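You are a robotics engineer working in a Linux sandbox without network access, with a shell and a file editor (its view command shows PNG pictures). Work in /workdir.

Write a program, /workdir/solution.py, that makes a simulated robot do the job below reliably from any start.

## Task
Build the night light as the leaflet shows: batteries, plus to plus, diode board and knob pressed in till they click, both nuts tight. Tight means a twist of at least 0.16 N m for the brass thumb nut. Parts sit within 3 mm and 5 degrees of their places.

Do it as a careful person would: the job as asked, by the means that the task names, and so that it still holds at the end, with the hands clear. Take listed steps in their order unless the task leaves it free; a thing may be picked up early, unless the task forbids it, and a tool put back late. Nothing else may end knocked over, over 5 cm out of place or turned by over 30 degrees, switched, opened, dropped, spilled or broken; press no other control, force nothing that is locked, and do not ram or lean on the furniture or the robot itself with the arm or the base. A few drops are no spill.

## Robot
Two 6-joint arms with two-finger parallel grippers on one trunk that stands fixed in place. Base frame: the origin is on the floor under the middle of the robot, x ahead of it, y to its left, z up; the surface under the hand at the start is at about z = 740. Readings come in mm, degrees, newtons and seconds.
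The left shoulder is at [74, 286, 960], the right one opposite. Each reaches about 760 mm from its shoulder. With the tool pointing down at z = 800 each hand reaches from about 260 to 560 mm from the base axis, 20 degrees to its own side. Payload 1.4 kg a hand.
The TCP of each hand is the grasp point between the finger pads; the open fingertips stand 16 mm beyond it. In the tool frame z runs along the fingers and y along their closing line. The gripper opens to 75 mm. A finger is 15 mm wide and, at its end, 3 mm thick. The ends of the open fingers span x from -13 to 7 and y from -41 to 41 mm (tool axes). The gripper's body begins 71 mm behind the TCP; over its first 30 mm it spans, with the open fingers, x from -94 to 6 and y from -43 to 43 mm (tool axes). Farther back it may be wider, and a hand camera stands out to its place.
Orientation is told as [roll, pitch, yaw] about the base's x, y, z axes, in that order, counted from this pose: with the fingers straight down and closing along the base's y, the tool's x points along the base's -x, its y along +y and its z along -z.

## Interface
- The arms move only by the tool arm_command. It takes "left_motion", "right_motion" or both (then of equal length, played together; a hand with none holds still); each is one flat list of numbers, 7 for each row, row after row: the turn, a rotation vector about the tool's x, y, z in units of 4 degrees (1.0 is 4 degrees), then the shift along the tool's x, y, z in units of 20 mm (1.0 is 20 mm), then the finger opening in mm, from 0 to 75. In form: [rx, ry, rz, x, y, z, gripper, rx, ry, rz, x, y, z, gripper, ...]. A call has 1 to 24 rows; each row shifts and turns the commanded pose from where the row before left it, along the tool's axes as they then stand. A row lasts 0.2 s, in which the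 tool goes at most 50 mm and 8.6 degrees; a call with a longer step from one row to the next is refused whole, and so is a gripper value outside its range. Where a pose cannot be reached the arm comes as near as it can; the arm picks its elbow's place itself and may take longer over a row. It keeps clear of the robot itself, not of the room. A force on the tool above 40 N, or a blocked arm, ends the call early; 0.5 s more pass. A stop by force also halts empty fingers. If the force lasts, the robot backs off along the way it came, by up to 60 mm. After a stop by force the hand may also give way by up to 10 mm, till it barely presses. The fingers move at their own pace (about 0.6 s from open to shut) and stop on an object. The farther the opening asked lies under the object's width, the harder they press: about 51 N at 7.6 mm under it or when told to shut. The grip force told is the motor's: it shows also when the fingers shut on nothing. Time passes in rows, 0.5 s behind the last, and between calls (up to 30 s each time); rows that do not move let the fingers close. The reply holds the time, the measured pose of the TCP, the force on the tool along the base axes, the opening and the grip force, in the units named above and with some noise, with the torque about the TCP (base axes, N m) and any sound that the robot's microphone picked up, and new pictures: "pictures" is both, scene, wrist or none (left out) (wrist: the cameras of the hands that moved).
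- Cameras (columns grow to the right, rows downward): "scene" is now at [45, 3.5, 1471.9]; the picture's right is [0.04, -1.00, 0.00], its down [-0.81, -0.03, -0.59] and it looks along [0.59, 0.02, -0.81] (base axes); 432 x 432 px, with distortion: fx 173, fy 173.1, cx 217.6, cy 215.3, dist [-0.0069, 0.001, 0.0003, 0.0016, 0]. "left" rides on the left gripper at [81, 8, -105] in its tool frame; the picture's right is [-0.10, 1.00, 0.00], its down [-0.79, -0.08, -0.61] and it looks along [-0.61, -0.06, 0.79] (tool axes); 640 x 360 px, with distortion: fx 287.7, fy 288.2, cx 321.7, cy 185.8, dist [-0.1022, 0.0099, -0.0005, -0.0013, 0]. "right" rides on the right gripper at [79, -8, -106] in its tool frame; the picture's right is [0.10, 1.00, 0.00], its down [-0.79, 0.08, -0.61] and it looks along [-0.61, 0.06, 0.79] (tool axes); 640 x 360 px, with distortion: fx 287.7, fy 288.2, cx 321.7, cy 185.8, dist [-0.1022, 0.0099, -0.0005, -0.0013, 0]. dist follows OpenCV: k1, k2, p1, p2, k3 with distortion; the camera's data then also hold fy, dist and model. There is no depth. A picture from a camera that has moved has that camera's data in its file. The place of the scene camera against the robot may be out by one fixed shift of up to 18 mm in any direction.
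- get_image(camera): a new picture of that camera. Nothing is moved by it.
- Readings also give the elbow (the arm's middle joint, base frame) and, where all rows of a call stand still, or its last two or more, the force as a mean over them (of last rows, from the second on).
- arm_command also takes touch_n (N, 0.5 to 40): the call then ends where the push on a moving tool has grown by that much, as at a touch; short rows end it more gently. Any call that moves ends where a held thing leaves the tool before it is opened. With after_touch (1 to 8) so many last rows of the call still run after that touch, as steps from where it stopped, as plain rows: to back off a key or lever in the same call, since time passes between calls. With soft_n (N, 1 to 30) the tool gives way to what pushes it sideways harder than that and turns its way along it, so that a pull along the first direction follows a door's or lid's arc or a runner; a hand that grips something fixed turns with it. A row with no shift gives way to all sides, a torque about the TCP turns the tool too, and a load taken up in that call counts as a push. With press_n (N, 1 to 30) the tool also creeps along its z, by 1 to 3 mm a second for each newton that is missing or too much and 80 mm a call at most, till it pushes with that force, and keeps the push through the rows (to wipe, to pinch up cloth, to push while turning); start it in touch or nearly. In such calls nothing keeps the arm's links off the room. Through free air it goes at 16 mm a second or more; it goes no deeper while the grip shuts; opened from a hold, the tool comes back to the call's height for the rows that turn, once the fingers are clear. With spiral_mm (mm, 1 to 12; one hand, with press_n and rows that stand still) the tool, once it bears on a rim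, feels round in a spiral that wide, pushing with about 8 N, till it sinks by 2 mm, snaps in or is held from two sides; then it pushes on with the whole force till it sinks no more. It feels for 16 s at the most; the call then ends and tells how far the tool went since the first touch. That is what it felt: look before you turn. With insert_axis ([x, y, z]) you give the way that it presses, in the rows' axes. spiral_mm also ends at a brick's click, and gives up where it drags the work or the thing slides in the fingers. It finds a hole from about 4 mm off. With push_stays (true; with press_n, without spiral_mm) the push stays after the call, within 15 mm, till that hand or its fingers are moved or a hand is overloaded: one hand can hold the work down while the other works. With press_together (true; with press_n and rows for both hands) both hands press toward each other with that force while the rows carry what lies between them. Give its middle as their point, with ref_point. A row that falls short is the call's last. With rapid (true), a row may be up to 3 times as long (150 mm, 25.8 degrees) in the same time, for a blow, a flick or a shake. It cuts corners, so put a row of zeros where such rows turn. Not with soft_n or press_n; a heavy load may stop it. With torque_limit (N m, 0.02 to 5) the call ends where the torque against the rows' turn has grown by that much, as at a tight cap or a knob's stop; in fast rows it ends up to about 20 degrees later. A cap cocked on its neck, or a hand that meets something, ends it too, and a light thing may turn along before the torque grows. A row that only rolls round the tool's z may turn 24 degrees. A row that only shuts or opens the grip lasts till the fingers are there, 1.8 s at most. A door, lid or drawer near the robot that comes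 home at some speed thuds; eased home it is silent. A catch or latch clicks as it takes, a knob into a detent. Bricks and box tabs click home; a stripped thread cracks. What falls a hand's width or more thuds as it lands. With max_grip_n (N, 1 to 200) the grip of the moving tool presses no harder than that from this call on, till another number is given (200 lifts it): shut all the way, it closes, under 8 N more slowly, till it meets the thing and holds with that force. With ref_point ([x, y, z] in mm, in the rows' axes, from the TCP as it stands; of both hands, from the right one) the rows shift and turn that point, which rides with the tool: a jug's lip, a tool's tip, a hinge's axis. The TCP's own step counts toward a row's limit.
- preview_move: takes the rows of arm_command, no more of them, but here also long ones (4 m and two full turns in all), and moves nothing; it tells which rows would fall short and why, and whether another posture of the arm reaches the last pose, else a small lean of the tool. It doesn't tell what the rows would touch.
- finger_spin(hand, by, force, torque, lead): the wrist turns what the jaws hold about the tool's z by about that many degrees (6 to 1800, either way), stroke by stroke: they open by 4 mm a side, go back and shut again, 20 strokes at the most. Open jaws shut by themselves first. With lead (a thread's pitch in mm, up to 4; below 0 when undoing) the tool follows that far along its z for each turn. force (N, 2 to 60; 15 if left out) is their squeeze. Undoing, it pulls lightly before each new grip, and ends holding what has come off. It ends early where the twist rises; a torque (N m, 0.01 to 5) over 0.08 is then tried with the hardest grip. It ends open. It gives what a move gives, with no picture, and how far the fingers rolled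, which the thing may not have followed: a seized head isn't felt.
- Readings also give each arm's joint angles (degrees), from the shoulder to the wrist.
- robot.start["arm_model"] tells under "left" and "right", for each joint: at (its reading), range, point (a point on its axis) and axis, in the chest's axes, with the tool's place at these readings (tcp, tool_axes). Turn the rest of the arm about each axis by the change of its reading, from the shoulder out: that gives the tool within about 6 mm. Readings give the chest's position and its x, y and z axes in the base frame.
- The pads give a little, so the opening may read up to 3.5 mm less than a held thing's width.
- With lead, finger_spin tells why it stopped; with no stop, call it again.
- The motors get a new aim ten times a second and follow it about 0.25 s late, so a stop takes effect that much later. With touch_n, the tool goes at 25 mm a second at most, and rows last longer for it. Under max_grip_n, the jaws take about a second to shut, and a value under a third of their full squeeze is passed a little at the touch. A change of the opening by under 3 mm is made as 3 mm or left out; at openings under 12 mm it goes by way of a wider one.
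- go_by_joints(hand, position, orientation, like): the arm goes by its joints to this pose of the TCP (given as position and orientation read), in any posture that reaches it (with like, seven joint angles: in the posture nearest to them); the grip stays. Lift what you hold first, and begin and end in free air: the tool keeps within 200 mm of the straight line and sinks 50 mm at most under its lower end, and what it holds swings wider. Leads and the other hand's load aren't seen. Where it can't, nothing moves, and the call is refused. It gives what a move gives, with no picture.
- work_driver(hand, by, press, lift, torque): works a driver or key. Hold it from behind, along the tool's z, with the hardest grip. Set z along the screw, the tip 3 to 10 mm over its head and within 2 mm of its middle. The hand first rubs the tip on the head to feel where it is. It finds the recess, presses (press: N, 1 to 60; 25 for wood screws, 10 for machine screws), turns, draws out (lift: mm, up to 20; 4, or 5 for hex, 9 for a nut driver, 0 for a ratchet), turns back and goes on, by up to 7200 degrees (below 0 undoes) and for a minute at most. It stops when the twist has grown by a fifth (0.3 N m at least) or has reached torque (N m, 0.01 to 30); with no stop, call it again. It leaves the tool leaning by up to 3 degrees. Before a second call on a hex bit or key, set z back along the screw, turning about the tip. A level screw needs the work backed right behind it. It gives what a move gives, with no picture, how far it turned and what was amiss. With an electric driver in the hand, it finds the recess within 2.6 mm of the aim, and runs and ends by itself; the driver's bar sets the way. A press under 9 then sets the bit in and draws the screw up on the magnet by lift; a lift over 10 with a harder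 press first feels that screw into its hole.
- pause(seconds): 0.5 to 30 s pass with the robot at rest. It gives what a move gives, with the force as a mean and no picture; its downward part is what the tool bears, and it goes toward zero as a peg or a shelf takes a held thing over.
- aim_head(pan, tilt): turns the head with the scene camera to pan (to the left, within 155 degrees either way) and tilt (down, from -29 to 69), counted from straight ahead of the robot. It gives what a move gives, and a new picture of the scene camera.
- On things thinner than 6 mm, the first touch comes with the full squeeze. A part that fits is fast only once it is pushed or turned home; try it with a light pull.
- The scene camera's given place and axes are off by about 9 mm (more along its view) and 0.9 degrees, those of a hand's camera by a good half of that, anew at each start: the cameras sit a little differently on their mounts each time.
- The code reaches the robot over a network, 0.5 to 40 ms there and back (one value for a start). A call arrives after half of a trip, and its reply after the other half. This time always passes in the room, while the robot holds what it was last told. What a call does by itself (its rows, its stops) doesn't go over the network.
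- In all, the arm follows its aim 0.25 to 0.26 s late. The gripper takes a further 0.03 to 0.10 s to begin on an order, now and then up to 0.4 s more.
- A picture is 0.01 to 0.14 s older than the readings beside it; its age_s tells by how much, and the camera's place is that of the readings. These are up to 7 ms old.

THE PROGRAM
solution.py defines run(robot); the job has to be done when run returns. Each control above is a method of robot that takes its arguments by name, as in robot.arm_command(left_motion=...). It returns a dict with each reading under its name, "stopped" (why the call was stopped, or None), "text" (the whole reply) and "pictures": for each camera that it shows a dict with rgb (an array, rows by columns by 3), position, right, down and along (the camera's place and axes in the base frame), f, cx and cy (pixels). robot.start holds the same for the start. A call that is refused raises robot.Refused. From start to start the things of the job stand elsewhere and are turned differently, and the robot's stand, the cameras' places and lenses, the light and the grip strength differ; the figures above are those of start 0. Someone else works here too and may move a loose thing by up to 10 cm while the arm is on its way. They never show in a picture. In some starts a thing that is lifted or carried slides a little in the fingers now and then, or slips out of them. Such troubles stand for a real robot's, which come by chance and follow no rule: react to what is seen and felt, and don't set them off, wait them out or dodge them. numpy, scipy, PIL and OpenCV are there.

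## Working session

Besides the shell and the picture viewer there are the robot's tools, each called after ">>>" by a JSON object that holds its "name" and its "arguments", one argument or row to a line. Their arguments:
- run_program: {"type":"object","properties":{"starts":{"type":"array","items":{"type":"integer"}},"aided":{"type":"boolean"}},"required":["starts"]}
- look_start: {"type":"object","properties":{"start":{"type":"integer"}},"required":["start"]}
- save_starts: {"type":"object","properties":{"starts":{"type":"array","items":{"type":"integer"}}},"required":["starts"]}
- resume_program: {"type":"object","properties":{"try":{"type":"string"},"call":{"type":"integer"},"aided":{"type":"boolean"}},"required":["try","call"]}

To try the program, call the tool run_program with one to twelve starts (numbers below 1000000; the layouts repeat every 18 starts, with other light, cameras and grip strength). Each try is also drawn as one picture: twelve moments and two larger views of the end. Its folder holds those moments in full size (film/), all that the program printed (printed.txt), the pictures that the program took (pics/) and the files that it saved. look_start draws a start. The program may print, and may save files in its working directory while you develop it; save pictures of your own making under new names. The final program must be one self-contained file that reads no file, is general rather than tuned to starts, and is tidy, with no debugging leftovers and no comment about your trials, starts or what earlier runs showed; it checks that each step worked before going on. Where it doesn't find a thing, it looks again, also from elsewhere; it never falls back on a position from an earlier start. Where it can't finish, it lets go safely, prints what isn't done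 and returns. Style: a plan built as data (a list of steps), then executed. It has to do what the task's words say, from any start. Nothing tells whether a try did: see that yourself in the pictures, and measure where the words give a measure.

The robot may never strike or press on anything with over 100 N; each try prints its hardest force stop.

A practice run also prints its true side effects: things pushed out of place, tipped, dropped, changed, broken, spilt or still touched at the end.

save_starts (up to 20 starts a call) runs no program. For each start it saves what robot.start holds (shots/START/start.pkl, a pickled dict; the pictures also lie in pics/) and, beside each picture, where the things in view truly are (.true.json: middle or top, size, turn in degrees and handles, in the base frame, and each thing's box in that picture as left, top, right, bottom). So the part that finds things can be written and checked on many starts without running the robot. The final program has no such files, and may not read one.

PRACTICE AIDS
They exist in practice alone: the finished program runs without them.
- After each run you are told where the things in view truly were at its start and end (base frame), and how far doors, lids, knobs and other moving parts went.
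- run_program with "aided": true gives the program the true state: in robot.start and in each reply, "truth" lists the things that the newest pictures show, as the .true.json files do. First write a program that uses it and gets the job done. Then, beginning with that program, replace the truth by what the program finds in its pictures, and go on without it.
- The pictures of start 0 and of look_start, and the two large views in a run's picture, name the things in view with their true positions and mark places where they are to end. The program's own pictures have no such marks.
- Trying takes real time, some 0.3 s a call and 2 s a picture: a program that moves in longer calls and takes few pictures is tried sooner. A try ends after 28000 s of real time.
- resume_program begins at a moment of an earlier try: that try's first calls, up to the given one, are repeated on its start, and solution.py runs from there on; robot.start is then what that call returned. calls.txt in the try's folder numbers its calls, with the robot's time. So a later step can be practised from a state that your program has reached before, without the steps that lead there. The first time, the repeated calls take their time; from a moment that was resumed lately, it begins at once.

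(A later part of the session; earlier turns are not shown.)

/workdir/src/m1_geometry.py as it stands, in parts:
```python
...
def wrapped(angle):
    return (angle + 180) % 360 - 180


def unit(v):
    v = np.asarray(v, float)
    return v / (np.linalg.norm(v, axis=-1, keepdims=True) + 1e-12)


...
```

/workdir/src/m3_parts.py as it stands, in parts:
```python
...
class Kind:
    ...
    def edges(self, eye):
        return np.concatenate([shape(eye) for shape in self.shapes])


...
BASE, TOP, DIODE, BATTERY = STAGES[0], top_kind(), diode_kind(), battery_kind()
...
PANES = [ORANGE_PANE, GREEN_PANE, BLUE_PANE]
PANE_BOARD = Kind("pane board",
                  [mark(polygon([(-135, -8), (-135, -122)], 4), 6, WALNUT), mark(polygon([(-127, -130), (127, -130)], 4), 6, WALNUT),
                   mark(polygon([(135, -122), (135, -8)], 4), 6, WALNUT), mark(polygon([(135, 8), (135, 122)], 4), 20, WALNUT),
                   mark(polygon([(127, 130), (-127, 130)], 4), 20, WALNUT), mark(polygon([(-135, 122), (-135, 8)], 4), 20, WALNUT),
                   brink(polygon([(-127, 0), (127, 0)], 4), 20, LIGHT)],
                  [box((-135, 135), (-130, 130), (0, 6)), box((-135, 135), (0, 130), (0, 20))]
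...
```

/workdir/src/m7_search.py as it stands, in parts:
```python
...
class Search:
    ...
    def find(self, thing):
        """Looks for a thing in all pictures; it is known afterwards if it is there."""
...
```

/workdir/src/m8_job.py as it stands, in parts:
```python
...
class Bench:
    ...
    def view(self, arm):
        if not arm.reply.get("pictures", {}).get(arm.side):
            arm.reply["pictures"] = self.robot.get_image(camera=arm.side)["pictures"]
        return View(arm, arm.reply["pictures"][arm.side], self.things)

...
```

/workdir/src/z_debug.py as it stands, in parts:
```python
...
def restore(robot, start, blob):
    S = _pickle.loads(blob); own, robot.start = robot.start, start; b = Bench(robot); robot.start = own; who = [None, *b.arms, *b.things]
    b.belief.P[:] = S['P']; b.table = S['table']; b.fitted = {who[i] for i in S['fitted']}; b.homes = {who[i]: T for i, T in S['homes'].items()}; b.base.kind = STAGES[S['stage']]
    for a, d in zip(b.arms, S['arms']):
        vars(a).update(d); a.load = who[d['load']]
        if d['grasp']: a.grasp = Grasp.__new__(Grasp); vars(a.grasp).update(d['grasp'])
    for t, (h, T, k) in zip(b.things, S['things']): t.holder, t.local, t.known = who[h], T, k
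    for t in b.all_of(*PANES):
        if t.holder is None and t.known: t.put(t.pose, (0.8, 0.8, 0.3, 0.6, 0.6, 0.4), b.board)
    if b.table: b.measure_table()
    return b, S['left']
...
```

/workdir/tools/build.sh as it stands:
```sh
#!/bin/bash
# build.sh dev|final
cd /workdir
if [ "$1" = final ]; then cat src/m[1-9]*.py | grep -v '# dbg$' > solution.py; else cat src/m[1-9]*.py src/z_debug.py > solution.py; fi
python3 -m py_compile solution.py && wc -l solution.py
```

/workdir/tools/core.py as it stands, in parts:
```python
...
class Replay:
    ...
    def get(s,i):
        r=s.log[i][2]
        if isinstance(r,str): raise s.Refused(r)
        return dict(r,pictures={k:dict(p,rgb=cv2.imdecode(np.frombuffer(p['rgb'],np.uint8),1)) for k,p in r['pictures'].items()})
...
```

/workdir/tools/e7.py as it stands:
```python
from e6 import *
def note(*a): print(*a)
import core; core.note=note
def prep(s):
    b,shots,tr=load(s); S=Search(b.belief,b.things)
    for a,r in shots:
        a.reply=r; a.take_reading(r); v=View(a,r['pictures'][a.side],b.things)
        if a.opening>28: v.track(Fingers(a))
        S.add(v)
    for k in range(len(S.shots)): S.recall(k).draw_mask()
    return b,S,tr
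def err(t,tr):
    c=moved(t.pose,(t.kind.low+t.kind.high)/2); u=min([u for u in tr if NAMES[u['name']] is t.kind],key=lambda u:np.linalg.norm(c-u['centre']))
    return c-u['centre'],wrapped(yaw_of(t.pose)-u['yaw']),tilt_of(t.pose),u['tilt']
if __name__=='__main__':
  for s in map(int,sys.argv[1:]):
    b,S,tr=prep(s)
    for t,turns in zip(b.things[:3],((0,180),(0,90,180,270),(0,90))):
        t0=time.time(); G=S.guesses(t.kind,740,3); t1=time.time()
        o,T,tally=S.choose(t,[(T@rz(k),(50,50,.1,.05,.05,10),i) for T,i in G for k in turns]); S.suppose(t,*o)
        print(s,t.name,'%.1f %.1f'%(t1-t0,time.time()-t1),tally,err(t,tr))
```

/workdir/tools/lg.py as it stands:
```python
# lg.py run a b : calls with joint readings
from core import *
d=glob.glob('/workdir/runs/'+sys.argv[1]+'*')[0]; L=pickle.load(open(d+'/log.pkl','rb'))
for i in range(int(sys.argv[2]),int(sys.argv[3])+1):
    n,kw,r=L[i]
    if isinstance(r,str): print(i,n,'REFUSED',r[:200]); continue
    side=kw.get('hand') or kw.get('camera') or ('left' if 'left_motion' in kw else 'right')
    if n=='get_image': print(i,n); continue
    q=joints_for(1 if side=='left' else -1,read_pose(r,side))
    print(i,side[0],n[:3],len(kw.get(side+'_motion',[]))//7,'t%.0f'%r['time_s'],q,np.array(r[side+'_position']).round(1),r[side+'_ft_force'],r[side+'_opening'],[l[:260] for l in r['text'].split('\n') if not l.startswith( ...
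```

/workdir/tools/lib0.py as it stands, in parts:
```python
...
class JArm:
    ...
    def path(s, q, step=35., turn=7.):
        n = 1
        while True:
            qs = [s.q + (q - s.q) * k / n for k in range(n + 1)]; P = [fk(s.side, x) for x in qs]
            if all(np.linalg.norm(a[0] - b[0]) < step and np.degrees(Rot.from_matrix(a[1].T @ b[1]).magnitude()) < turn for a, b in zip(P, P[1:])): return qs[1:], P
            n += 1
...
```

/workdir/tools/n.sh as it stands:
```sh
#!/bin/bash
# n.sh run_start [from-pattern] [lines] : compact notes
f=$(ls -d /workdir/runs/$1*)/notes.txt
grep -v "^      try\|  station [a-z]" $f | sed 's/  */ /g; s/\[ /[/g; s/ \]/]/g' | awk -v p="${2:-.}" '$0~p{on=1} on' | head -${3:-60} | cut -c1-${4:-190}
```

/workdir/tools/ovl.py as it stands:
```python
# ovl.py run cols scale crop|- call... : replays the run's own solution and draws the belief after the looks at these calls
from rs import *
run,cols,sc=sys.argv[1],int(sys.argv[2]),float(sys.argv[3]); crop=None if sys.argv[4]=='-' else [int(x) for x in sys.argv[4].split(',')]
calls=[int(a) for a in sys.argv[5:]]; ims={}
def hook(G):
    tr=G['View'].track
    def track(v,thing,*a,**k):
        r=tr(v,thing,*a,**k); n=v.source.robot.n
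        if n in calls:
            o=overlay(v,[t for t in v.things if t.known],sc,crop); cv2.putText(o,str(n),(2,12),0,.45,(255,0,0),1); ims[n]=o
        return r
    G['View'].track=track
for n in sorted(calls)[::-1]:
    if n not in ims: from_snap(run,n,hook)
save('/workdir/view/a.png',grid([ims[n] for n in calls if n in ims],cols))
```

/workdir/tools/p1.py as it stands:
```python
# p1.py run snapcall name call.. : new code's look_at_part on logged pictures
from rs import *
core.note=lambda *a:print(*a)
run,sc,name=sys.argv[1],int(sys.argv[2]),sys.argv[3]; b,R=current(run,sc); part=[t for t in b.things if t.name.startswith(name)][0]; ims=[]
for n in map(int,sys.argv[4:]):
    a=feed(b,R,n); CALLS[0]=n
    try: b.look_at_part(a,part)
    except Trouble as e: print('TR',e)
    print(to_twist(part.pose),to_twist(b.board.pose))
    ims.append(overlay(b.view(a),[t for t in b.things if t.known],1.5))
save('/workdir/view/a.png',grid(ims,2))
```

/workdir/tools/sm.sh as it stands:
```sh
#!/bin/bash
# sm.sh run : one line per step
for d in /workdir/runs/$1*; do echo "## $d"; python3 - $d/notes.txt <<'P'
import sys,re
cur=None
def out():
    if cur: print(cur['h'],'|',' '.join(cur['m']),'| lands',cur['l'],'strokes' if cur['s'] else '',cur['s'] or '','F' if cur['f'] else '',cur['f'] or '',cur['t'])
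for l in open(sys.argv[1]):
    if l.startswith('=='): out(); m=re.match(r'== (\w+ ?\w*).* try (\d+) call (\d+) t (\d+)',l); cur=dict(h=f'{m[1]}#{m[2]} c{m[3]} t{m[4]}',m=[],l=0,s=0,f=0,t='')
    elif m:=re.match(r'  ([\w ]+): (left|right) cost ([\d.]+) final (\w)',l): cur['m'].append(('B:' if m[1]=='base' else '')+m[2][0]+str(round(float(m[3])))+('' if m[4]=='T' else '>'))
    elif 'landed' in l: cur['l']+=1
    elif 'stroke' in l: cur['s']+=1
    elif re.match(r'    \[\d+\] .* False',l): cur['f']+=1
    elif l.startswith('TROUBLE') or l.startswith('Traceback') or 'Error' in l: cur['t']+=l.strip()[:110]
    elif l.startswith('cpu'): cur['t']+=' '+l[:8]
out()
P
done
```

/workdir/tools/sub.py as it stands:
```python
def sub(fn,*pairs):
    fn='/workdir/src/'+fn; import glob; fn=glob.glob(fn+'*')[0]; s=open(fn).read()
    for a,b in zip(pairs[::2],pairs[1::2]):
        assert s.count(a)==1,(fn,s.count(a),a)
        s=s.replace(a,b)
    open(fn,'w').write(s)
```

View /workdir/view/a.png

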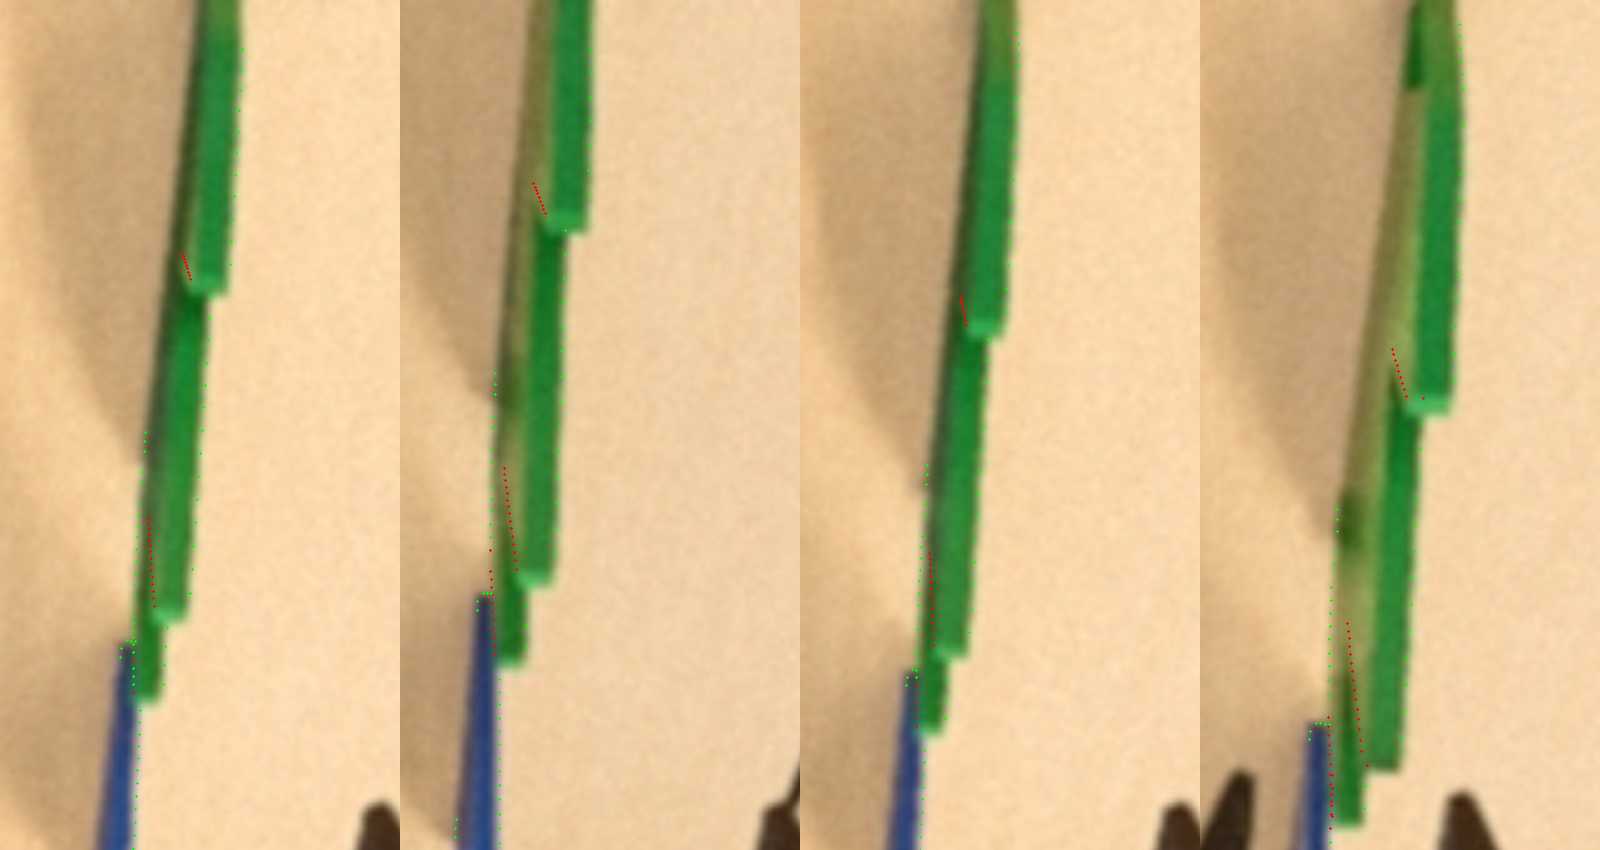

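```bash
cd /workdir && cat fits/dA.txt; cat > /tmp/p12.py <<'E'
import sys; sys.path.insert(0,'/workdir/tools')
from sub import sub
sub('m3','''        x, y, z = (edges[:, :3] + np.multiply.outer(np.arange(1, 90, 2), unit(eye - edges[:, :3]))).T
        return edges[~((abs(y) < 1.9) & (z < np.interp(abs(x), *np.transpose(half_outline[:0:-1]), right=0) - 0.5)).any(1)]
''','''        x, y, z = (edges[:, :3] + np.multiply.outer(np.arange(-89, 90, 2), unit(eye - edges[:, :3]))).T
        top = np.interp(abs(x), *np.transpose(half_outline[:0:-1]), right=0)
        return edges[~((abs(y) < 1.9) & (z < top - 0.5) & (z > np.where(abs(x) < 38.5, 0.5, 18.5))).any(1)]
''')
sub('m7','(T, (0.8, 0.8, 0.3, 0.6, 0.6, 0.4))','(T, IN_SLOT)','''BOARDS = [PANE_BOARD''','''IN_SLOT = np.array([0.5, 0.5, 0.3, 0.4, 0.4, 0.3])
BOARDS = [PANE_BOARD''')
sub('m8','''            seen = {thing: view.track(thing, least=0.45) for thing in {*panes, part}}[part]
''','''            seen = view.track(part, least=0.45)
''')
E
python3 /tmp/p12.py; sed -i 's/t.put(t.pose, (0.8, 0.8, 0.3, 0.6, 0.6, 0.4), b.board)/t.put(t.pose, IN_SLOT, b.board)/' src/z_debug.py; python3 tools/p1.py 030_start32 1051 green 1056 1059 1070 1071;  python3 tools/p1.py 030_start32 1017 orange 1020 1021; cat > tools/e9.py <<'E'
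from e7 import *
for s in map(int,sys.argv[1:]):
    f=open(f'/workdir/fits/log{s}.txt','w'); core.note=lambda *a:print(*a,file=f,flush=True)
    t0=time.time(); b,S,tr=prep(s); line=''
    for t in b.things[:int(__import__('os').environ.get('N',99))]:
        S.find(t)
        if not t.known: line+=f' | {t.name} MISSING {S.tally}'; continue
        e=err(t,tr); yaw=0 if t.kind.spins==2 else e[1] if t.kind in (BASE,TOP,BATTERY,PANE_BOARD,*PANES) else wrapped(2*e[1])/2
        sh=S.tally[0]/S.tally.sum()
        if np.linalg.norm(e[0])>4.5 or abs(yaw)>3 or (abs(e[2]-e[3])>3 and t.kind is not BATTERY) or sh<.75 or t.kind in PANES: line+=f' | {t.name} {sh:.2f}/{S.tally[0]:.0f} {e[0].round(0)} yaw {yaw:.0f} tilt {e[2]:.0f}/{e[3]}'
    print(s,'%.0fs'%(time.time()-t0),line,flush=True)
E
N=9 python3 tools/e9.py 8 11
```

```text
6  | BASE(363,0,90) l0 | bat r2 | bat r3 | dio r0 | wal l1 | whi l2 | top l2 | nut r12> l0/220 | nut r11> r0/220 | kno r0 | ora r1(t10 l0) | gre r4>(t0 l-9) r3(t10 l0) | blu r6(t0 l0) 77s
7  | BASE(364,150,-90) l2 | bat l2 | bat l4 | dio r1 | wal l1 | whi l19> l1 | top l6 | nut r0/220 | nut l2/220 | kno l0 | ora r1(t10 l0) | gre r4>(t0 l9) r4(t20 l0) | blu r11(t30 l0) 54s
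13  | BASE(353,-50,-90) r0 | bat r2 | bat r2 | dio r0 | wal l1 | whi l15> l1 | top l2 | nut r22> r0/220 | nut r0/220 | kno r2 | ora r0(t0 l0) | gre r4>(t0 l-9) r1(t10 l0) | blu r3(t0 l0) 83s
9  | BASE(397,25,-60) l0 | bat r2 | bat r5 | dio r0 | wal l1 | whi l16> l1 | top l2 | nut r0/220 | nut r10> l0/220 | kno r0 | ora r0(t0 l0) | gre r1(t0 l0) | blu r4(t10 l0) 53s
    [1056] pane board True 0.99/161/1.4 slip 0 
    [1056] green pane True 0.98/53/1.1 slip 0 
[ 499.27 -207.98  745.9    -0.13   -0.21  -90.03] [ 404.02 -145.12  739.99   -0.05    0.01  -90.03]
    [1059] pane board True 1.00/148/0.8 slip 0 
    [1059] green pane True 0.90/45/1.7 slip 0 
[ 499.36 -208.15  745.82    0.04   -0.31  -90.05] [ 404.05 -145.11  739.99   -0.04    0.01  -90.04]
    [1070] pane board True 1.00/145/1.3 slip 0 
    [1070] green pane True 0.90/52/0.8 slip 0 
[ 499.31 -207.97  745.82   -0.01   -0.32  -90.04] [ 404.06 -145.    739.99   -0.04    0.01  -90.02]
    [1071] pane board True 1.00/140/1.8 slip 0 
    [1071] green pane True 0.84/48/1.2 slip 0 
[ 499.34 -208.1   745.74   -0.01   -0.42  -90.05] [ 404.05 -145.07  739.99   -0.04    0.01  -90.02]
    [1020] pane board True 0.98/102/1.1 slip 0 
    [1020] orange pane True 1.00/33/1.0 slip 0 
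[424.15 -79.28 745.46   0.16   0.32 -90.09] [ 404.08 -145.13  739.97   -0.05    0.    -90.07]
    [1021] pane board True 0.98/97/1.3 slip 0 
    [1021] orange pane True 0.91/29/1.1 slip 0 
[424.03 -79.66 745.51   0.24   0.47 -90.05] [ 404.04 -145.2   739.97   -0.06    0.    -90.06]
8 79s  | orange pane 0.87/227 [ 1. -0.  0.] yaw -0 tilt 0/0 | green pane 0.89/624 [ 1. -1.  0.] yaw -0 tilt 0/0 | blue pane 0.91/454 [ 1. -0.  0.] yaw -0 tilt 0/0
11 76s  | orange pane 0.88/269 [2. 0. 0.] yaw 0 tilt 0/0 | green pane 0.92/363 [ 2. -0.  0.] yaw 0 tilt 0/0 | blue pane 0.91/461 [ 2. -0.  0.] yaw -0 tilt 0/0
```

```bash
cd /workdir && python3 - <<'E'
import sys; sys.path.insert(0,'/workdir/tools')
from sub import sub
sub('m8','''            seen = view.track(part, least=0.45)
''','''            seen = view.track(part, least=0.45, only_slips=not screened)
''')
E
tools/build.sh dev; echo 'PLAN[:] = [PLAN[i] for i in (3,4,5,9,10,11)]' >> solution.py
```

```text
2438 solution.py
```

>>> {"name": "run_program", "arguments": {
  "starts": [24],
  "aided": true
}}

```text
start 24: the program ran to its end; ended at 683 s after 455 calls; force stops 0; side effects: none; picture: runs/031_start24/film.png
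truly, at the start (base frame, mm): night light base middle [447.0, 39.0, 769.0], turned 137.0 degrees; walnut frame middle [366.0, 334.0, 761.0], turned 80.0 degrees; white acrylic frame middle [587.0, 385.0, 758.0], turned -68.0 degrees; slotted top plate middle [477.0, 323.0, 761.0], turned -86.0 degrees; orange acrylic pane middle [523.0, -229.0, 775.0], turned -90.0 degrees; green acrylic pane middle [598.0, -357.0, 793.0], turned -90.0 degrees; blue acrylic pane middle [598.0, -229.0, 810.0], turned -90.0 degrees; diode board middle [354.0, -425.0, 749.0], turned 76.0 degrees; dimmer knob middle [552.0, -148.0, 747.0], turned -39.0 degrees; blue battery middle [337.0, -272.0, 747.0], turned -83.0 degrees; blue battery middle [405.0, -174.0, 753.0], turned 22.0 degrees; pane parts board middle [503.0, -295.0, 750.0], turned -90.0 degrees; frame parts board middle [477.0, 323.0, 748.0], turned -86.0 degrees
truly, at the end (base frame, mm): night light base middle [462.0, 2.0, 769.0], turned 150.0 degrees; walnut frame middle [462.0, 2.0, 763.0], turned -30.0 degrees; white acrylic frame middle [462.0, 2.0, 773.0], turned -30.0 degrees; slotted top plate middle [462.0, 2.0, 783.0], turned 150.0 degrees; orange acrylic pane middle [435.0, 35.0, 799.0], turned 150.0 degrees; green acrylic pane middle [427.0, 22.0, 817.0], turned 150.0 degrees; blue acrylic pane middle [419.0, 8.0, 834.0], turned 150.0 degrees; diode board middle [337.0, -422.0, 749.0], turned 89.0 degrees; dimmer knob middle [552.0, -148.0, 747.0], turned -39.0 degrees; blue battery middle [337.0, -272.0, 747.0], turned -83.0 degrees; blue battery middle [390.0, -171.0, 753.0], turned 20.0 degrees; brass thumb nut middle [657.0, -334.0, 747.0], turned 159.0 degrees; brass thumb nut middle [665.0, -421.0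, 747.0], turned -72.0 degrees; frame parts board middle [478.0, 323.0, 748.0], turned -86.0 degrees; pane parts board middle [484.0, -295.0, 750.0], turned -92.0 degrees
walnut frame: the walnut frame does not sit in the hand as it should
blue pane: the blue pane is not where it was
The night light is built.
```

```bash
cd /workdir; tools/sm.sh 031; tools/n.sh 031_start24 "== orange" 170 170 | grep -v "diode board"
```

```text
## /workdir/runs/031_start24
walnut frame#0 c0 t0 | B:r1 l1 | lands 1   F 1 TROUBLE call 88: the walnut frame does not sit in the hand as it should
walnut frame#1 c88 t189 | l3 | lands 1     
white frame#0 c124 t241 | l3 | lands 1     
top plate#0 c151 t286 | l2 | lands 1     
orange pane#0 c189 t339 | r0 | lands 1     
green pane#0 c234 t402 | r4> r6 | lands 5     
blue pane#0 c403 t602 | r5 | lands 0   F 1 TROUBLE call 406: the blue pane is not where it was
blue pane#1 c406 t609 | r9 | lands 1      cpu 141.
== orange pane try 0 call 189 t 339
 station 195 [462.59 3.33 743.3 -0.01 -0.01 150.07] [18.48 18.48]
 orange pane: right cost 0.0 final True gap 8.0 tool [1.5 0. 55.78 0. 0. 0.] goal [435.91 37.15 769.85 -0.01 -0.01 150.07]
 [193] pane board True 0.97/100/0.7 slip 0 
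 [193] orange pane True 0.90/38/1.9 slip 0 
 [194] pane board True 0.99/80/1.0 slip 0 
 [194] orange pane True 0.88/36/1.9 slip 0 
 steer 0 miss 1.22 [0. 0. 0. 0.27 -0.04 0.]
 grasp err [0.35 -0.28 -0.74 -0.05 0.06 -0.09]
 [198] pane board True 0.98/96/1.2 slip 0 
 [198] orange pane True 0.93/37/1.4 slip 0 
 in hand [-0.75 0.16 1.22 -0.12 1.52 -0.2] 3.1 [-0.4, 0.0, -1.5]
 [201] base True 1.00/392/1.8 slip 0 
 [201] orange pane True 0.97/39/1.0 slip 0 
 [203] base True 1.00/361/1.4 slip 0 
 [203] orange pane True 0.97/39/0.7 slip 0 
 steer 5 miss 0.71 [0. 0.26 0. 0.1 -0.09 0.05]
 [210] base True 1.00/365/1.3 slip 0 
 [210] orange pane True 0.92/36/0.8 slip 0 
 steer 3 miss 0.27 [0. 0.36 0. -0.05 0.02 -0.01]
 [214] base True 1.00/362/2.1 slip 0 
 [214] orange pane True 0.82/31/2.4 slip 0 
 steer 5 miss 0.28 [0. 0.49 0. -0.05 0.01 -0.01]
 [220] base True 1.00/368/2.2 slip 0 
 [220] orange pane True 0.93/37/0.7 slip 0 
 steer 3 miss 0.21 [0. 0.47 0. -0.02 -0.03 -0.03]
 hover [-0.37 -1.23 21.99] 3.9871675213797317 [47. 54. 55. 68. 90. -99.] [0.02 -0.25 -0.2 -0.15 0.2 0.08]
 sunk [-0.11 -0.31 19.63] 1.6290298371959153 [-0.5, -1.0, 1.5]
 rubbed [0.21 1.2 12.26] -5.737165667120891 [-0.6, -0.6, 0.5]
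 [226] base True 1.00/353/1.9 slip 0 
 [226] orange pane True 1.00/21/0.7 slip 0 
 landed [0. 0.] [0.37 0.13 11.75] -6.2548052460899015 TRUE [41.25 -15.44 67.] yaw 0.0 tilt 0 base [463.0, 2.0, 769.0] 150.0
 lowered [-0.58 -0.19 1.69] [-1.3, 0.7, 3.6]
 lowered [0.92 -1.04 1.76] [1.5, 1.7, 5.9]
 lowered [0.41 -0.46 1.51] [-0.9, 0.8, 5.2]
 lowered [0.98 -0.09 0.35] [-2.1, -2.1, 7.5]
 [231] base True 1.00/350/1.1 slip 0 
 [231] orange pane True 1.00/21/0.6 slip 0 
 down [0.33 -0.19 2.05 0.49 0.08 1.68]
 [234] base True 1.00/373/1.5 slip 0 
 [234] orange pane True 1.00/33/0.8 slip 0 
 left [0.11 -0.02 -0.02] 0.15595936124661625 TRUE [40.38 -15.94 56.] yaw 0.0 tilt 0 base [463.0, 2.0, 769.0] 150.0
== green pane try 0 call 234 t 402
 green pane: right cost 4.5 final False gap 8.0 tool [1.5 -2.55 95.1 9. -0. -0.] goal [558.89 -356.4 746.02 -0.19 0.33 -89.99]
 [238] pane board True 0.96/85/2.1 slip 0 
 [238] green pane True 0.91/82/1.0 slip 0 
 [239] pane board True 0.97/78/1.6 slip 0 
 [239] green pane True 0.87/69/1.0 slip 0 
 steer 0 miss 2.37 [0. 0. 0. -0.53 -0.05 0.]
 grasp err [0.47 -0.67 -0.09 0.37 0.22 0.04]
 found pane board True [483.99 -294.12 740. -0. -0. -91.86] [553. 16.]
 green pane: right cost 6.3 final True gap 8.0 tool [6.5 0. 80.98 0. -0. 180.] goal [428.87 23.6 769.94 -0.01 0.01 150.12]
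 [257] pane board True 0.99/135/2.9 slip 0 
 [257] green pane True 0.97/69/1.7 slip 0 
 [258] pane board True 0.98/138/1.5 slip 0 
 [258] green pane True 0.97/69/2.2 slip 0 
 steer 2 miss 0.15 [0. 0. 0. -0.03 -0.02 0.]
 grasp err [-0.02 -0.07 0.37 0.07 0.03 -0.09]
 [265] pane board True 0.98/139/1.2 slip 0 
 [265] green pane True 0.92/45/0.8 slip 0 
 in hand [0.2 0.06 -0.14 0.04 -0.98 0.23] 3.0 [-6.8, 0.3, -1.5]
 [268] base True 0.97/363/1.3 slip 0 
 [268] green pane True 0.94/49/2.3 slip 0 
 [270] base True 0.99/364/1.6 slip 0 
 [270] green pane True 0.96/48/1.0 slip 0 
 steer 5 miss 0.40 [0. 0.27 0. 0.07 -0.02 0.01]
 [277] base True 1.00/368/0.8 slip 0 
 [277] green pane True 0.94/47/1.3 slip 0 
 steer 5 miss 0.26 [0. 0.57 0. 0.02 -0.06 0.01]
 [283] base True 0.99/323/2.3 slip 0 
 [283] green pane True 0.96/49/1.4 slip 0 
 steer 4 miss 0.37 [0. 0.41 0. -0.06 -0.03 -0.05]
 [288] base True 0.99/361/1.9 slip 0 
 [288] green pane True 0.44/22/3.0 slip 0 
 steer 3 miss 0.07 [0. 0.45 0. 0.01 -0.01 0.]
 hover [-0.53 -1.26 21.62] 3.621205308873371 [37. 58. 42. 77. 89. 70.] [0.02 -0.61 0.19 -0.37 -0.04 0.08]
 sunk [1.28 3.23 15.58] -2.4233782619188986 [-2.3, -2.4, 2.2]
 rubbed [1.95 3.29 15.17] -2.8311564624009833 [-3.4, -3.4, 3.4]
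 [294] base True 0.99/334/0.8 slip 0 
 [294] green pane True 0.98/49/1.0 slip 0 
 landed [0. 0.] [2.34 0.38 16.24] -1.756489495068351 TRUE [42.54 0.31 91.] yaw 1.0 tilt 1 base [463.0, 2.0, 769.0] 150.0
 [298] base True 0.99/360/1.3 slip 0 
 [298] green pane True 0.98/49/1.1 slip 0 
 steer 3 miss 0.26 [0. 0.13 0. -0.04 0.02 -0.]
 [303] base True 0.99/361/1.0 slip 0 
 [303] green pane True 0.98/49/2.1 slip 0 
 steer 1 miss 0.39 [0. 0.59 0. -0.06 0.02 0.06]
 [305] base True 0.99/361/1.8 slip 0 
 [305] green pane True 0.63/32/3.5 slip 0 
 steer 1 miss 0.38 [0. 0.62 0. -0.04 0.03 0.1]
 [307] base True 0.99/355/0.9 slip 0 
 [307] green pane True 0.80/40/1.5 slip 0 
 steer 4 miss 0.50 [0. 0.62 0. 0.03 -0.04 -0.25]
 hover [-0.88 -1.95 23.] 5.000724187372228 [37. 57. 43. 76. 90. 71.] [0.02 -0.51 -0.08 -0.09 -0.04 0.02]
 sunk [0.93 0.82 16.52] -1.4828141389092906 [-3.6, -2.7, 0.4]
 rubbed [1.09 0.72 15.79] -2.213240513062871 [-2.8, -2.0, 4.6]
 [314] base True 0.98/341/1.0 slip 0 
 [314] green pane True 0.98/49/1.1 slip 0 
 landed [0. 0.] [-0.9 1.37 16.85] -1.146674013265553 TRUE [40.68 1.55 92.] yaw 0.0 tilt 0 base [463.0, 2.0, 769.0] 150.0
 [318] base True 0.98/334/1.8 slip 0 
 [318] green pane True 0.98/49/1.0 slip 0 
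 steer 5 miss 0.53 [0. 0.8 0. 0.09 -0.01 0.05]
 [324] base True 0.99/364/1.1 slip 0.25 
 [324] green pane True 0.94/48/1.8 slip 0 
 steer 5 miss 0.54 [0. 0.86 0. -0.09 0.05 -0.05]
 [330] base True 1.00/361/2.2 slip 0 
 [330] green pane True 0.94/47/1.4 slip 0 
 steer 5 miss 1.03 [0. 1.19 0. -0.18 -0.06 -0.06]
 [337] base True 1.00/365/1.1 slip 0 
 [337] green pane True 0.48/24/2.7 slip 0 
 steer 3 miss 0.39 [0. 0.96 0. -0.05 0.05 0.04]
 hover [0.8 -2.32 25.85] 7.845463498877464 [37. 58. 41. 78. 88. 70.] [0.02 -0.51 -0.05 -0.18 -0.11 0.1]
 sunk [1.38 0.29 16.5] -1.5036384057093954 [-4.1, -2.2, 0.6]
 rubbed [0.95 -1.03 16.24] -1.7597864695616607 [2.9, 2.2, 7.4]
 [343] base True 0.99/328/0.9 slip 0 
 [343] green pane True 1.00/50/2.4 slip 0 
 landed [1.5 0.] [2.01 -0.96 16.54] -1.4601220792615521 TRUE [42.68 -1.92 92.] yaw 1.0 tilt 1 base [463.0, 2.0, 769.0] 150.0
 [347] base True 0.96/351/3.7 slip 0 
 [347] green pane True 0.92/46/1.2 slip 0 
 steer 5 miss 0.35 [0. 0.28 0. 0.03 -0.07 0.05]
 [354] base True 0.99/366/2.9 slip 0.25 
 [354] green pane True 0.68/34/3.3 slip 0 
 steer 5 miss 0.41 [0. 0.73 0. -0.05 0.02 0.1]
 [360] base True 0.97/324/3.0 slip 0 
 [360] green pane True 0.90/45/2.0 slip 0 
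 steer 5 miss 1.19 [0. 0.94 0. 0.09 0.25 0.06]
 [366] base True 0.99/365/1.8 slip 0 
 [366] green pane True 0.94/47/1.0 slip 0 
 steer 5 miss 0.40 [0. 0.77 0. -0.01 -0.09 -0.08]
 hover [-2.65 -1.95 24.2] 6.20165133483529 [38. 57. 43. 77. 90. 71.] [-0.02 -0.36 -0.12 -0.12 -0.04 0.05]
 sunk [-1.06 0.65 16.25] -1.7525714421712308 [0.9, -1.0, 3.8]
 rubbed [-0.83 0.91 15.13] -2.868947528693681 [-2.4, -1.6, 4.9]
 [374] base True 1.00/319/2.0 slip 0 
 [374] green pane True 0.98/49/1.0 slip 0 
 landed [-1.5 0.] [-0.04 2.04 15.96] -2.0353133758535904 TRUE [42.41 2.55 92.] yaw 0.0 tilt 1 base [463.0, 2.0, 769.0] 150.0
 [378] base True 0.99/341/2.3 slip 0 
 [378] green pane True 0.98/49/1.1 slip 0 
 steer 5 miss 0.27 [0. 0.19 0. 0.03 -0.04 -0.]
 [386] base True 0.99/328/1.5 slip 0 
 [386] green pane True 0.98/49/0.8 slip 0 
 steer 1 miss 0.22 [0. 0.32 0. -0.04 0. -0.16]
 [388] base True 0.99/334/1.6 slip 0 
 [388] green pane True 0.98/49/0.6 slip 0 
 steer 5 miss 0.66 [0. 0.41 0. 0.03 0.15 0.05]
 [394] base True 0.97/330/2.4 slip 0 
 [394] green pane True 0.98/49/0.9 slip 0 
 steer 1 miss 0.31 [0. 0.44 0. -0.01 -0.07 -0.05]
 hover [-0.72 -0.47 21.48] 3.4843546346373415 [37. 56. 47. 74. 89. 70.] [0. -0.42 -0.54 0.16 -0.01 0.14]
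 sunk [-0.52 1.3 15.99] -2.007018711606449 [-2.6, -2.1, 0.6]
 rubbed [-1.33 1.35 6.11] -11.885277375496045 [-3.7, -2.5, -0.4]
 [398] base True 0.99/332/1.3 slip 0 
 [398] green pane True 1.00/29/0.6 slip 0 
 landed [0. 0.6] [-1.05 0.31 6.95] -11.045253328780106 TRUE [40.68 1.55 82.] yaw 0.0 tilt 0 base [463.0, 2.0, 769.0] 150.0
 lowered [-0.86 -1.95 0.11] [5.2, 3.5, 0.1]
 [400] base True 0.96/287/1.2 slip 0 
 [400] green pane True 1.00/29/0.6 slip 0 
 down [0.39 -0.43 -0.62 0.41 -0.41 -1.07]
 [403] base True 1.00/360/1.0 slip 0 
 [403] green pane True 1.00/46/1.2 slip 0 
 left [-0.07 0.27 0.01] 0.4914731107323437 TRUE [40.68 1.55 74.] yaw 0.0 tilt 0 base [463.0, 2.0, 769.0] 150.0
== blue pane try 0 call 403 t 602
 blue pane: right cost 5.2 final True gap 8.0 tool [6.98 0. 105.81 0. 20. 0.] goal [417.87 7.53 769.72 -0. -0.09 150.41]
 [405] pane board True 0.96/154/2.0 slip 0 
 [405] blue pane True 0.62/64/4.6 slip 0 
 [406] pane board True 0.94/121/2.4 slip 0 
 [406] blue pane False 0.42/40/2.4 slip 0 
TROUBLE call 406: the blue pane is not where it was
== blue pane try 1 call 406 t 609
 found blue pane True [582.68 -231.58 746.1 -0.29 -0.09 -91.81] [287. 15.]
 blue pane: right cost 9.4 final True gap 8.0 tool [6.98 0. 105.81 0. 20. 0.] goal [417.81 7.47 769.67 0. -0.09 150.4]
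```

View /workdir/runs/031_start24/film.png

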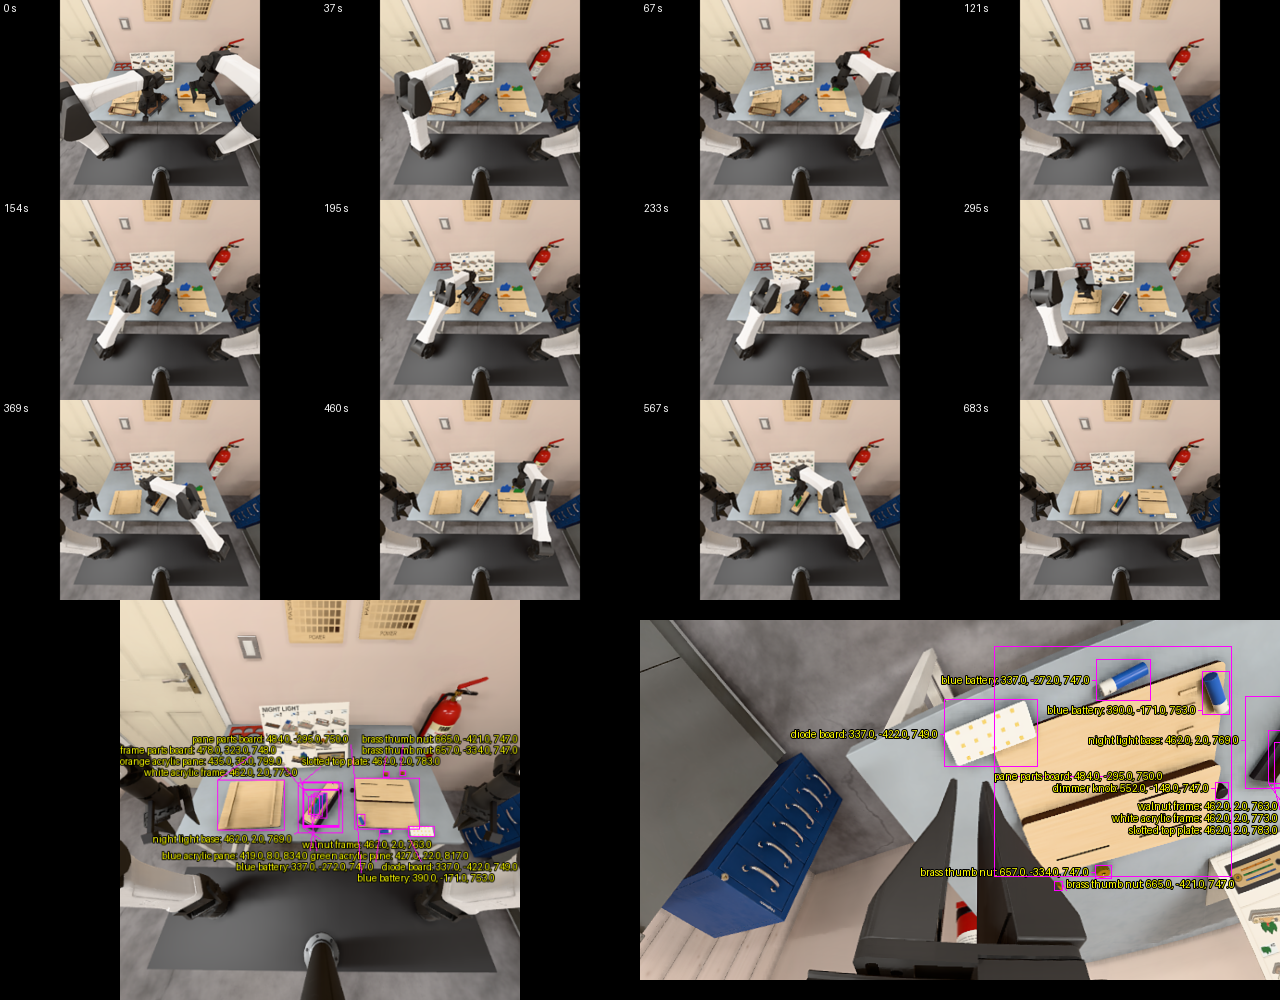

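```bash
cd /workdir && for d in runs/029* runs/030* runs/031* runs/027_start[0-3]; do echo $d $(stat -c '%y' $d/solution.py $d/notes.txt $d/film.png 2>/dev/null| cut -c12-19) $(tail -1 $d/calls.txt | cut -c1-60) pics $(ls $d/pics | grep -c png) $(grep cpu $d/notes.txt 2>/dev/null); done; ls runs/031_start24; nproc; tools/n.sh 031_start24 "== blue pane try 1" 70 170 | grep -v "diode board"
```

```text
runs/029_start20 08:33:10 08:46:24 00:00:00 126 463.7 s arm_command pics 76 cpu 358.202115147
runs/029_start22 08:33:08 09:08:22 00:00:00 644 1862.0 s arm_command pics 357 cpu 531.577405761
runs/029_start27 08:33:09 08:54:44 00:00:00 403 934.0 s arm_command pics 162 cpu 292.402024324
runs/029_start89 08:33:10 09:06:54 00:00:00 676 1823.3 s arm_command pics 388 cpu 351.68525789
runs/030_start24 09:48:02 10:21:36 00:00:00 952 1441.0 s go_by_joints pics 239 cpu 269.632313365
runs/030_start32 09:48:03 10:27:56 00:00:00 1232 1902.0 s arm_command pics 316 cpu 319.5370445
runs/031_start24 10:59:14 11:12:51 00:00:00 455 683.2 s arm_command pics 130 cpu 141.182707324
runs/027_start0 07:06:42 07:06:43 00:00:00 24 70.2 s get_image pics 20
runs/027_start1 07:06:07 07:06:08 00:00:00 24 70.6 s get_image pics 20
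runs/027_start2 07:06:43 07:06:43 00:00:00 25 68.5 s get_image pics 20
runs/027_start3 07:06:39 07:06:40 00:00:00 24 69.2 s get_image pics 20
calls.txt
film
film.png
log.pkl
notes.txt
pics
printed.txt
snaps.pkl
solution.py
2
== blue pane try 1 call 406 t 609
 found blue pane True [582.68 -231.58 746.1 -0.29 -0.09 -91.81] [287. 15.]
 blue pane: right cost 9.4 final True gap 8.0 tool [6.98 0. 105.81 0. 20. 0.] goal [417.81 7.47 769.67 0. -0.09 150.4]
 [418] pane board True 0.96/153/1.4 slip 0 
 [418] blue pane True 0.91/93/1.9 slip 0 
 [419] pane board True 0.94/121/1.0 slip 0 
 [419] blue pane True 0.96/98/1.3 slip 0 
 steer 0 miss 2.51 [0. 0. 0. -0.59 -0.29 0.]
 grasp err [0.23 1.58 -1.3 -0.43 -0.01 -0.11]
 [425] pane board True 0.94/124/1.1 slip 0 
 [425] blue pane True 0.70/47/3.3 slip 0 
 in hand [-0.98 0.04 2.45 1.67 -2.6 1.07] 3.0 [-0.4, 0.8, 0.0]
 [428] base True 0.93/287/2.2 slip 0 
 [428] blue pane True 0.95/63/1.0 slip 0 
 [430] base True 0.97/271/1.5 slip 0 
 [430] blue pane True 1.00/66/0.9 slip 0 
 steer 5 miss 0.48 [0. 0.64 0. 0.07 -0.06 0.01]
 [436] base True 0.96/246/2.5 slip 0 
 [436] blue pane True 0.97/63/0.9 slip 0 
 steer 1 miss 0.45 [0. 0.6 0. -0.06 -0.06 0.01]
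 [438] base True 0.96/297/2.1 slip 0 
 [438] blue pane True 1.00/66/0.9 slip 0 
 steer 2 miss 0.39 [0. 0.64 0. -0.04 0.07 -0.02]
 [441] base True 0.96/275/2.1 slip 0 
 [441] blue pane True 0.97/64/0.9 slip 0 
 steer 2 miss 0.19 [0. 0.6 0. 0.02 -0.02 -0.09]
 hover [-0.27 -1.84 22.57] 4.572870262495215 [53. 40. 74. 61. 108. -94.] [-0.09 -0.69 -0.01 0.05 0.11 0.07]
 sunk [0.08 0.1 16.69] -1.3093772116597364 [-1.0, -2.7, 1.0]
 rubbed [0.7 0.13 11.62] -6.378285630532602 [0.0, 1.2, 0.6]
 [446] base True 0.96/290/1.3 slip 0 
 [446] blue pane True 1.00/48/0.6 slip 0 
 landed [0. 0.] [0.33 0.06 12.37] -5.627398422198709 TRUE [38.87 16.67 104.] yaw 0.0 tilt 1 base [462.0, 2.0, 769.0] 150.0
 lowered [-1.22 -0.52 1.] [2.8, 3.9, 0.5]
 [448] base True 0.97/282/1.0 slip 0 
 [448] blue pane True 1.00/44/0.6 slip 0 
 down [-1.09 0.69 0.49 -0.97 0.9 1.04]
 [451] base True 0.98/331/1.1 slip 0 
 [451] blue pane True 1.00/62/1.4 slip 0 
 left [0.26 0.15 0.05] 0.5491374951326522 TRUE [40.24 16.3 91.] yaw 0.0 tilt 0 base [462.0, 2.0, 769.0] 150.0
cpu 141.182707324
```

```bash
cd /workdir && tools/n.sh 031_start24 "== walnut" 90 170 | grep -v "diode board\|found"
```

```text
== walnut frame try 0 call 0 t 0
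 [4] fingers True 0.98/108/1.4 slip 0 
 [6] fingers True 1.00/110/1.8 slip 0 
 [23] fingers True 0.97/107/1.5 slip 0 
 [25] fingers True 0.85/94/1.2 slip 0 
 station 195 [464.6 0. 743. 0. 0. 150.] [38.88 35.57]
 base: right cost 0.7 final True gap 8.0 tool [-1.5 0. 25.05 0. -0. 180.] goal [464.6 0. 743. 0. 0. 150.]
 [40] base True 0.96/385/1.0 slip 0 
 [41] base True 0.94/331/1.3 slip 0 
 steer 0 miss 2.62 [0. 0. 0. -0.54 0.34 0.]
 grasp err [0.59 0.18 -0.22 0.18 0.09 0.02]
 [46] base True 0.94/199/0.8 slip 0 
 in hand [-0.52 0.01 0.88 -0.28 0.01 0.05] 57.8 [0.5, -1.2, -9.3]
 [48] base True 0.94/199/0.6 slip 0 
 [53] base True 0.95/328/1.5 slip 0 
 walnut frame: left cost 1.4 final True gap 8.0 tool [53.5 0. 18.3 0. -0. 180.] goal [464.22 2.48 757.75 0. -0. 150.21]
 [57] walnut frame True 0.84/263/1.2 slip 0 
 [58] walnut frame True 0.89/267/0.7 slip 0 
 steer 0 miss 0.56 [0. 0. 0. 0.12 -0.04 0.]
 grasp err [0.29 -1.47 -0.11 -0.08 0.17 -0.17]
 [62] walnut frame True 0.84/202/1.4 slip 0 
 in hand [-0.4 0.35 -0.23 1.31 0.06 -0.31] 56.9 [-0.3, 0.3, -1.6]
 [64] base True 0.88/150/1.2 slip 0 
 [64] walnut frame True 0.83/205/1.1 slip 0 
 [66] base True 0.94/137/0.9 slip 0 
 [66] walnut frame True 0.83/205/1.1 slip 0 
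 steer 3 miss 0.24 [0. 0.81 0. 0.03 -0.03 -0.06]
 [70] base True 0.93/137/2.4 slip 0 
 [70] walnut frame True 0.77/191/1.1 slip 0 
 steer 2 miss 0.37 [0. 0.73 0. -0.01 -0.1 -0.03]
 [73] base True 0.93/135/1.5 slip 0 
 [73] walnut frame True 0.83/207/1.1 slip 0 
 steer 1 miss 0.44 [0. 0.75 0. -0.09 0.05 0.03]
 [75] base True 0.93/137/1.2 slip 0 
 [75] walnut frame True 0.81/200/1.1 slip 0 
 steer 4 miss 0.30 [0. 0.74 0. 0.05 -0.04 0.04]
 hover [-2.27 0.24 43.76] 6.311140963928665 [38. 59. 53. 67. 93. 5.] [-0.13 -0.18 -0.09 -0.21 -0.07 0.2]
 sunk [-0.3 -0.01 38.28] 0.8294086341588809 [-1.3, 0.4, 2.7]
 rubbed [2.02 -0.74 30.08] -7.367760216264745 [-0.4, -0.1, 0.8]
 [82] base True 0.91/87/1.0 slip 0 
 [82] walnut frame True 0.80/186/2.9 slip 1 
 landed [0. 0.] [0.82 -1.15 31.96] -5.488041781131418 TRUE [0.5 -0.87 50.] yaw -180.0 tilt 1 base [463.0, 1.0, 769.0] 150.0
 lowered [0.56 -0.27 12.4] [0.4, -0.8, 1.5]
 lowered [-0.22 0.15 6.88] [-2.0, 1.2, 3.8]
 lowered [-0.21 0.32 5.8] [-1.6, 1.8, 5.0]
 lowered [0.53 0.54 4.31] [0.0, -0.3, 8.8]
 lowered [0.9 0.54 3.93] [-4.8, 1.6, 7.5]
 [88] base True 0.95/76/0.7 slip 0 
 [88] walnut frame False 0.28/51/1.7 slip 0 
TROUBLE call 88: the walnut frame does not sit in the hand as it should
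== walnut frame try 1 call 88 t 189
 [91] walnut frame True 0.91/235/2.9 slip 1 
 [96] walnut frame True 0.93/296/0.6 slip 0 
 station 13 [464.35 1.7 743.32 0. -0. 150.17] [27.64 27.64]
 walnut frame: left cost 3.1 final True gap 8.0 tool [83.5 0. 18.3 0. -0. 180.] goal [464.36 1.7 757.87 0. -0. 150.17]
 [98] walnut frame True 0.94/287/1.2 slip 0 
 [99] walnut frame True 0.92/267/0.8 slip 0.25 
 steer 0 miss 2.47 [0. 0. 0. 0.38 0.56 0.]
 grasp err [1.58 -0.96 -0.08 -0. 0.4 0.3]
 [105] walnut frame True 0.91/159/0.8 slip 0 
 in hand [-1.19 -0.06 0.32 0.05 -0.6 -0.36] 56.9 [0.6, 0.6, -1.7]
 [107] base True 0.97/181/1.6 slip 0 
 [107] walnut frame True 0.90/160/0.9 slip 0 
 [109] base True 0.97/153/1.5 slip 0 
 [109] walnut frame True 0.89/159/0.9 slip 0 
 steer 5 miss 0.21 [0. 0.77 0. 0.02 -0.06 0.]
 [115] base True 0.97/147/2.4 slip 0 
 [115] walnut frame True 0.85/152/1.0 slip 0 
 steer 0 miss 0.31 [0. 0.67 0. -0.06 -0.03 0.03]
 hover [-1.59 0.19 43.13] 5.680714253852898 [38. 51. 69. 61. 92. 5.] [-0.13 -0.5 0.1 -0.31 -0.04 0.02]
 sunk [0.04 0.11 38.68] 1.2316572464145565 [-2.1, 0.9, 2.3]
 rubbed [3.14 -0.34 29.73] -7.7192706227026555 [-1.0, 0.6, 1.6]
 [118] base True 0.95/95/2.1 slip 0 
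 [118] walnut frame True 0.71/121/0.7 slip 0 
 landed [0. 0.] [1.32 -0.73 30.69] -6.757512630771206 TRUE [0.87 0.5 50.] yaw -180.0 tilt 1 base [463.0, 2.0, 769.0] 150.0
```

```bash
cd /workdir; python3 tools/ovl.py 031_start24 2 1.5 - 75 82 88 406; python3 tools/lg.py 031_start24 239 248
```

```text
239 r arm 7 t418 [-11.62  61.33  40.43  67.88  88.26  81.65] [ 599.1 -361.3  859.3] [7.0, -1.7, 0.1] 20.2 
240 r arm 4 t419 [-11.8   61.22  43.86  64.19  88.01  81.73] [ 600.4 -362.5  845.6] [6.4, -1.3, 0.5] 20.2 
241 r arm 2 t420 [-11.87  61.08  44.83  63.66  88.06  81.74] [ 598.7 -363.   842.3] [-0.2, -0.9, -0.9] 6.5 
242 r arm 2 t422 [-11.76  61.05  44.86  64.36  88.16  81.73] [ 595.9 -361.7  841.9] [0.0, 0.2, 0.6] 3.8 
243 r arm 2 t422 [-11.76  61.09  44.76  64.41  88.16  81.73] [ 596.  -361.7  842. ] [-0.6, 0.3, 0.3] 3.9 
244 r arm 10 t425 [-12.29  60.7   44.32  70.22  90.11  81.67] [ 573.4 -367.6  843.6] [0.4, 0.9, -2.2] 3.6 
245 r arm 2 t426 [-12.15  60.88  44.11  69.95  90.08  81.82] [ 575.3 -366.6  843.1] [1.5, 0.1, 0.1] 3.6 
246 r arm 2 t427 [-12.16  60.97  44.81  70.08  90.    81.72] [ 571.6 -365.7  839.1] [5.1, -0.1, 0.1] 23.6 
247 r arm 9 t429 [-12.14  60.98  32.77  81.5   90.03  81.83] [ 570.6 -365.4  891.9] [-6.1, 1.4, -0.6] 23.6 
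248 r go_ 0 t430 [-12.13  61.64  31.67  82.16  89.95  81.75] [ 570.8 -365.1  891.2] [-6.8, 2.2, -1.6] 23.6 
```

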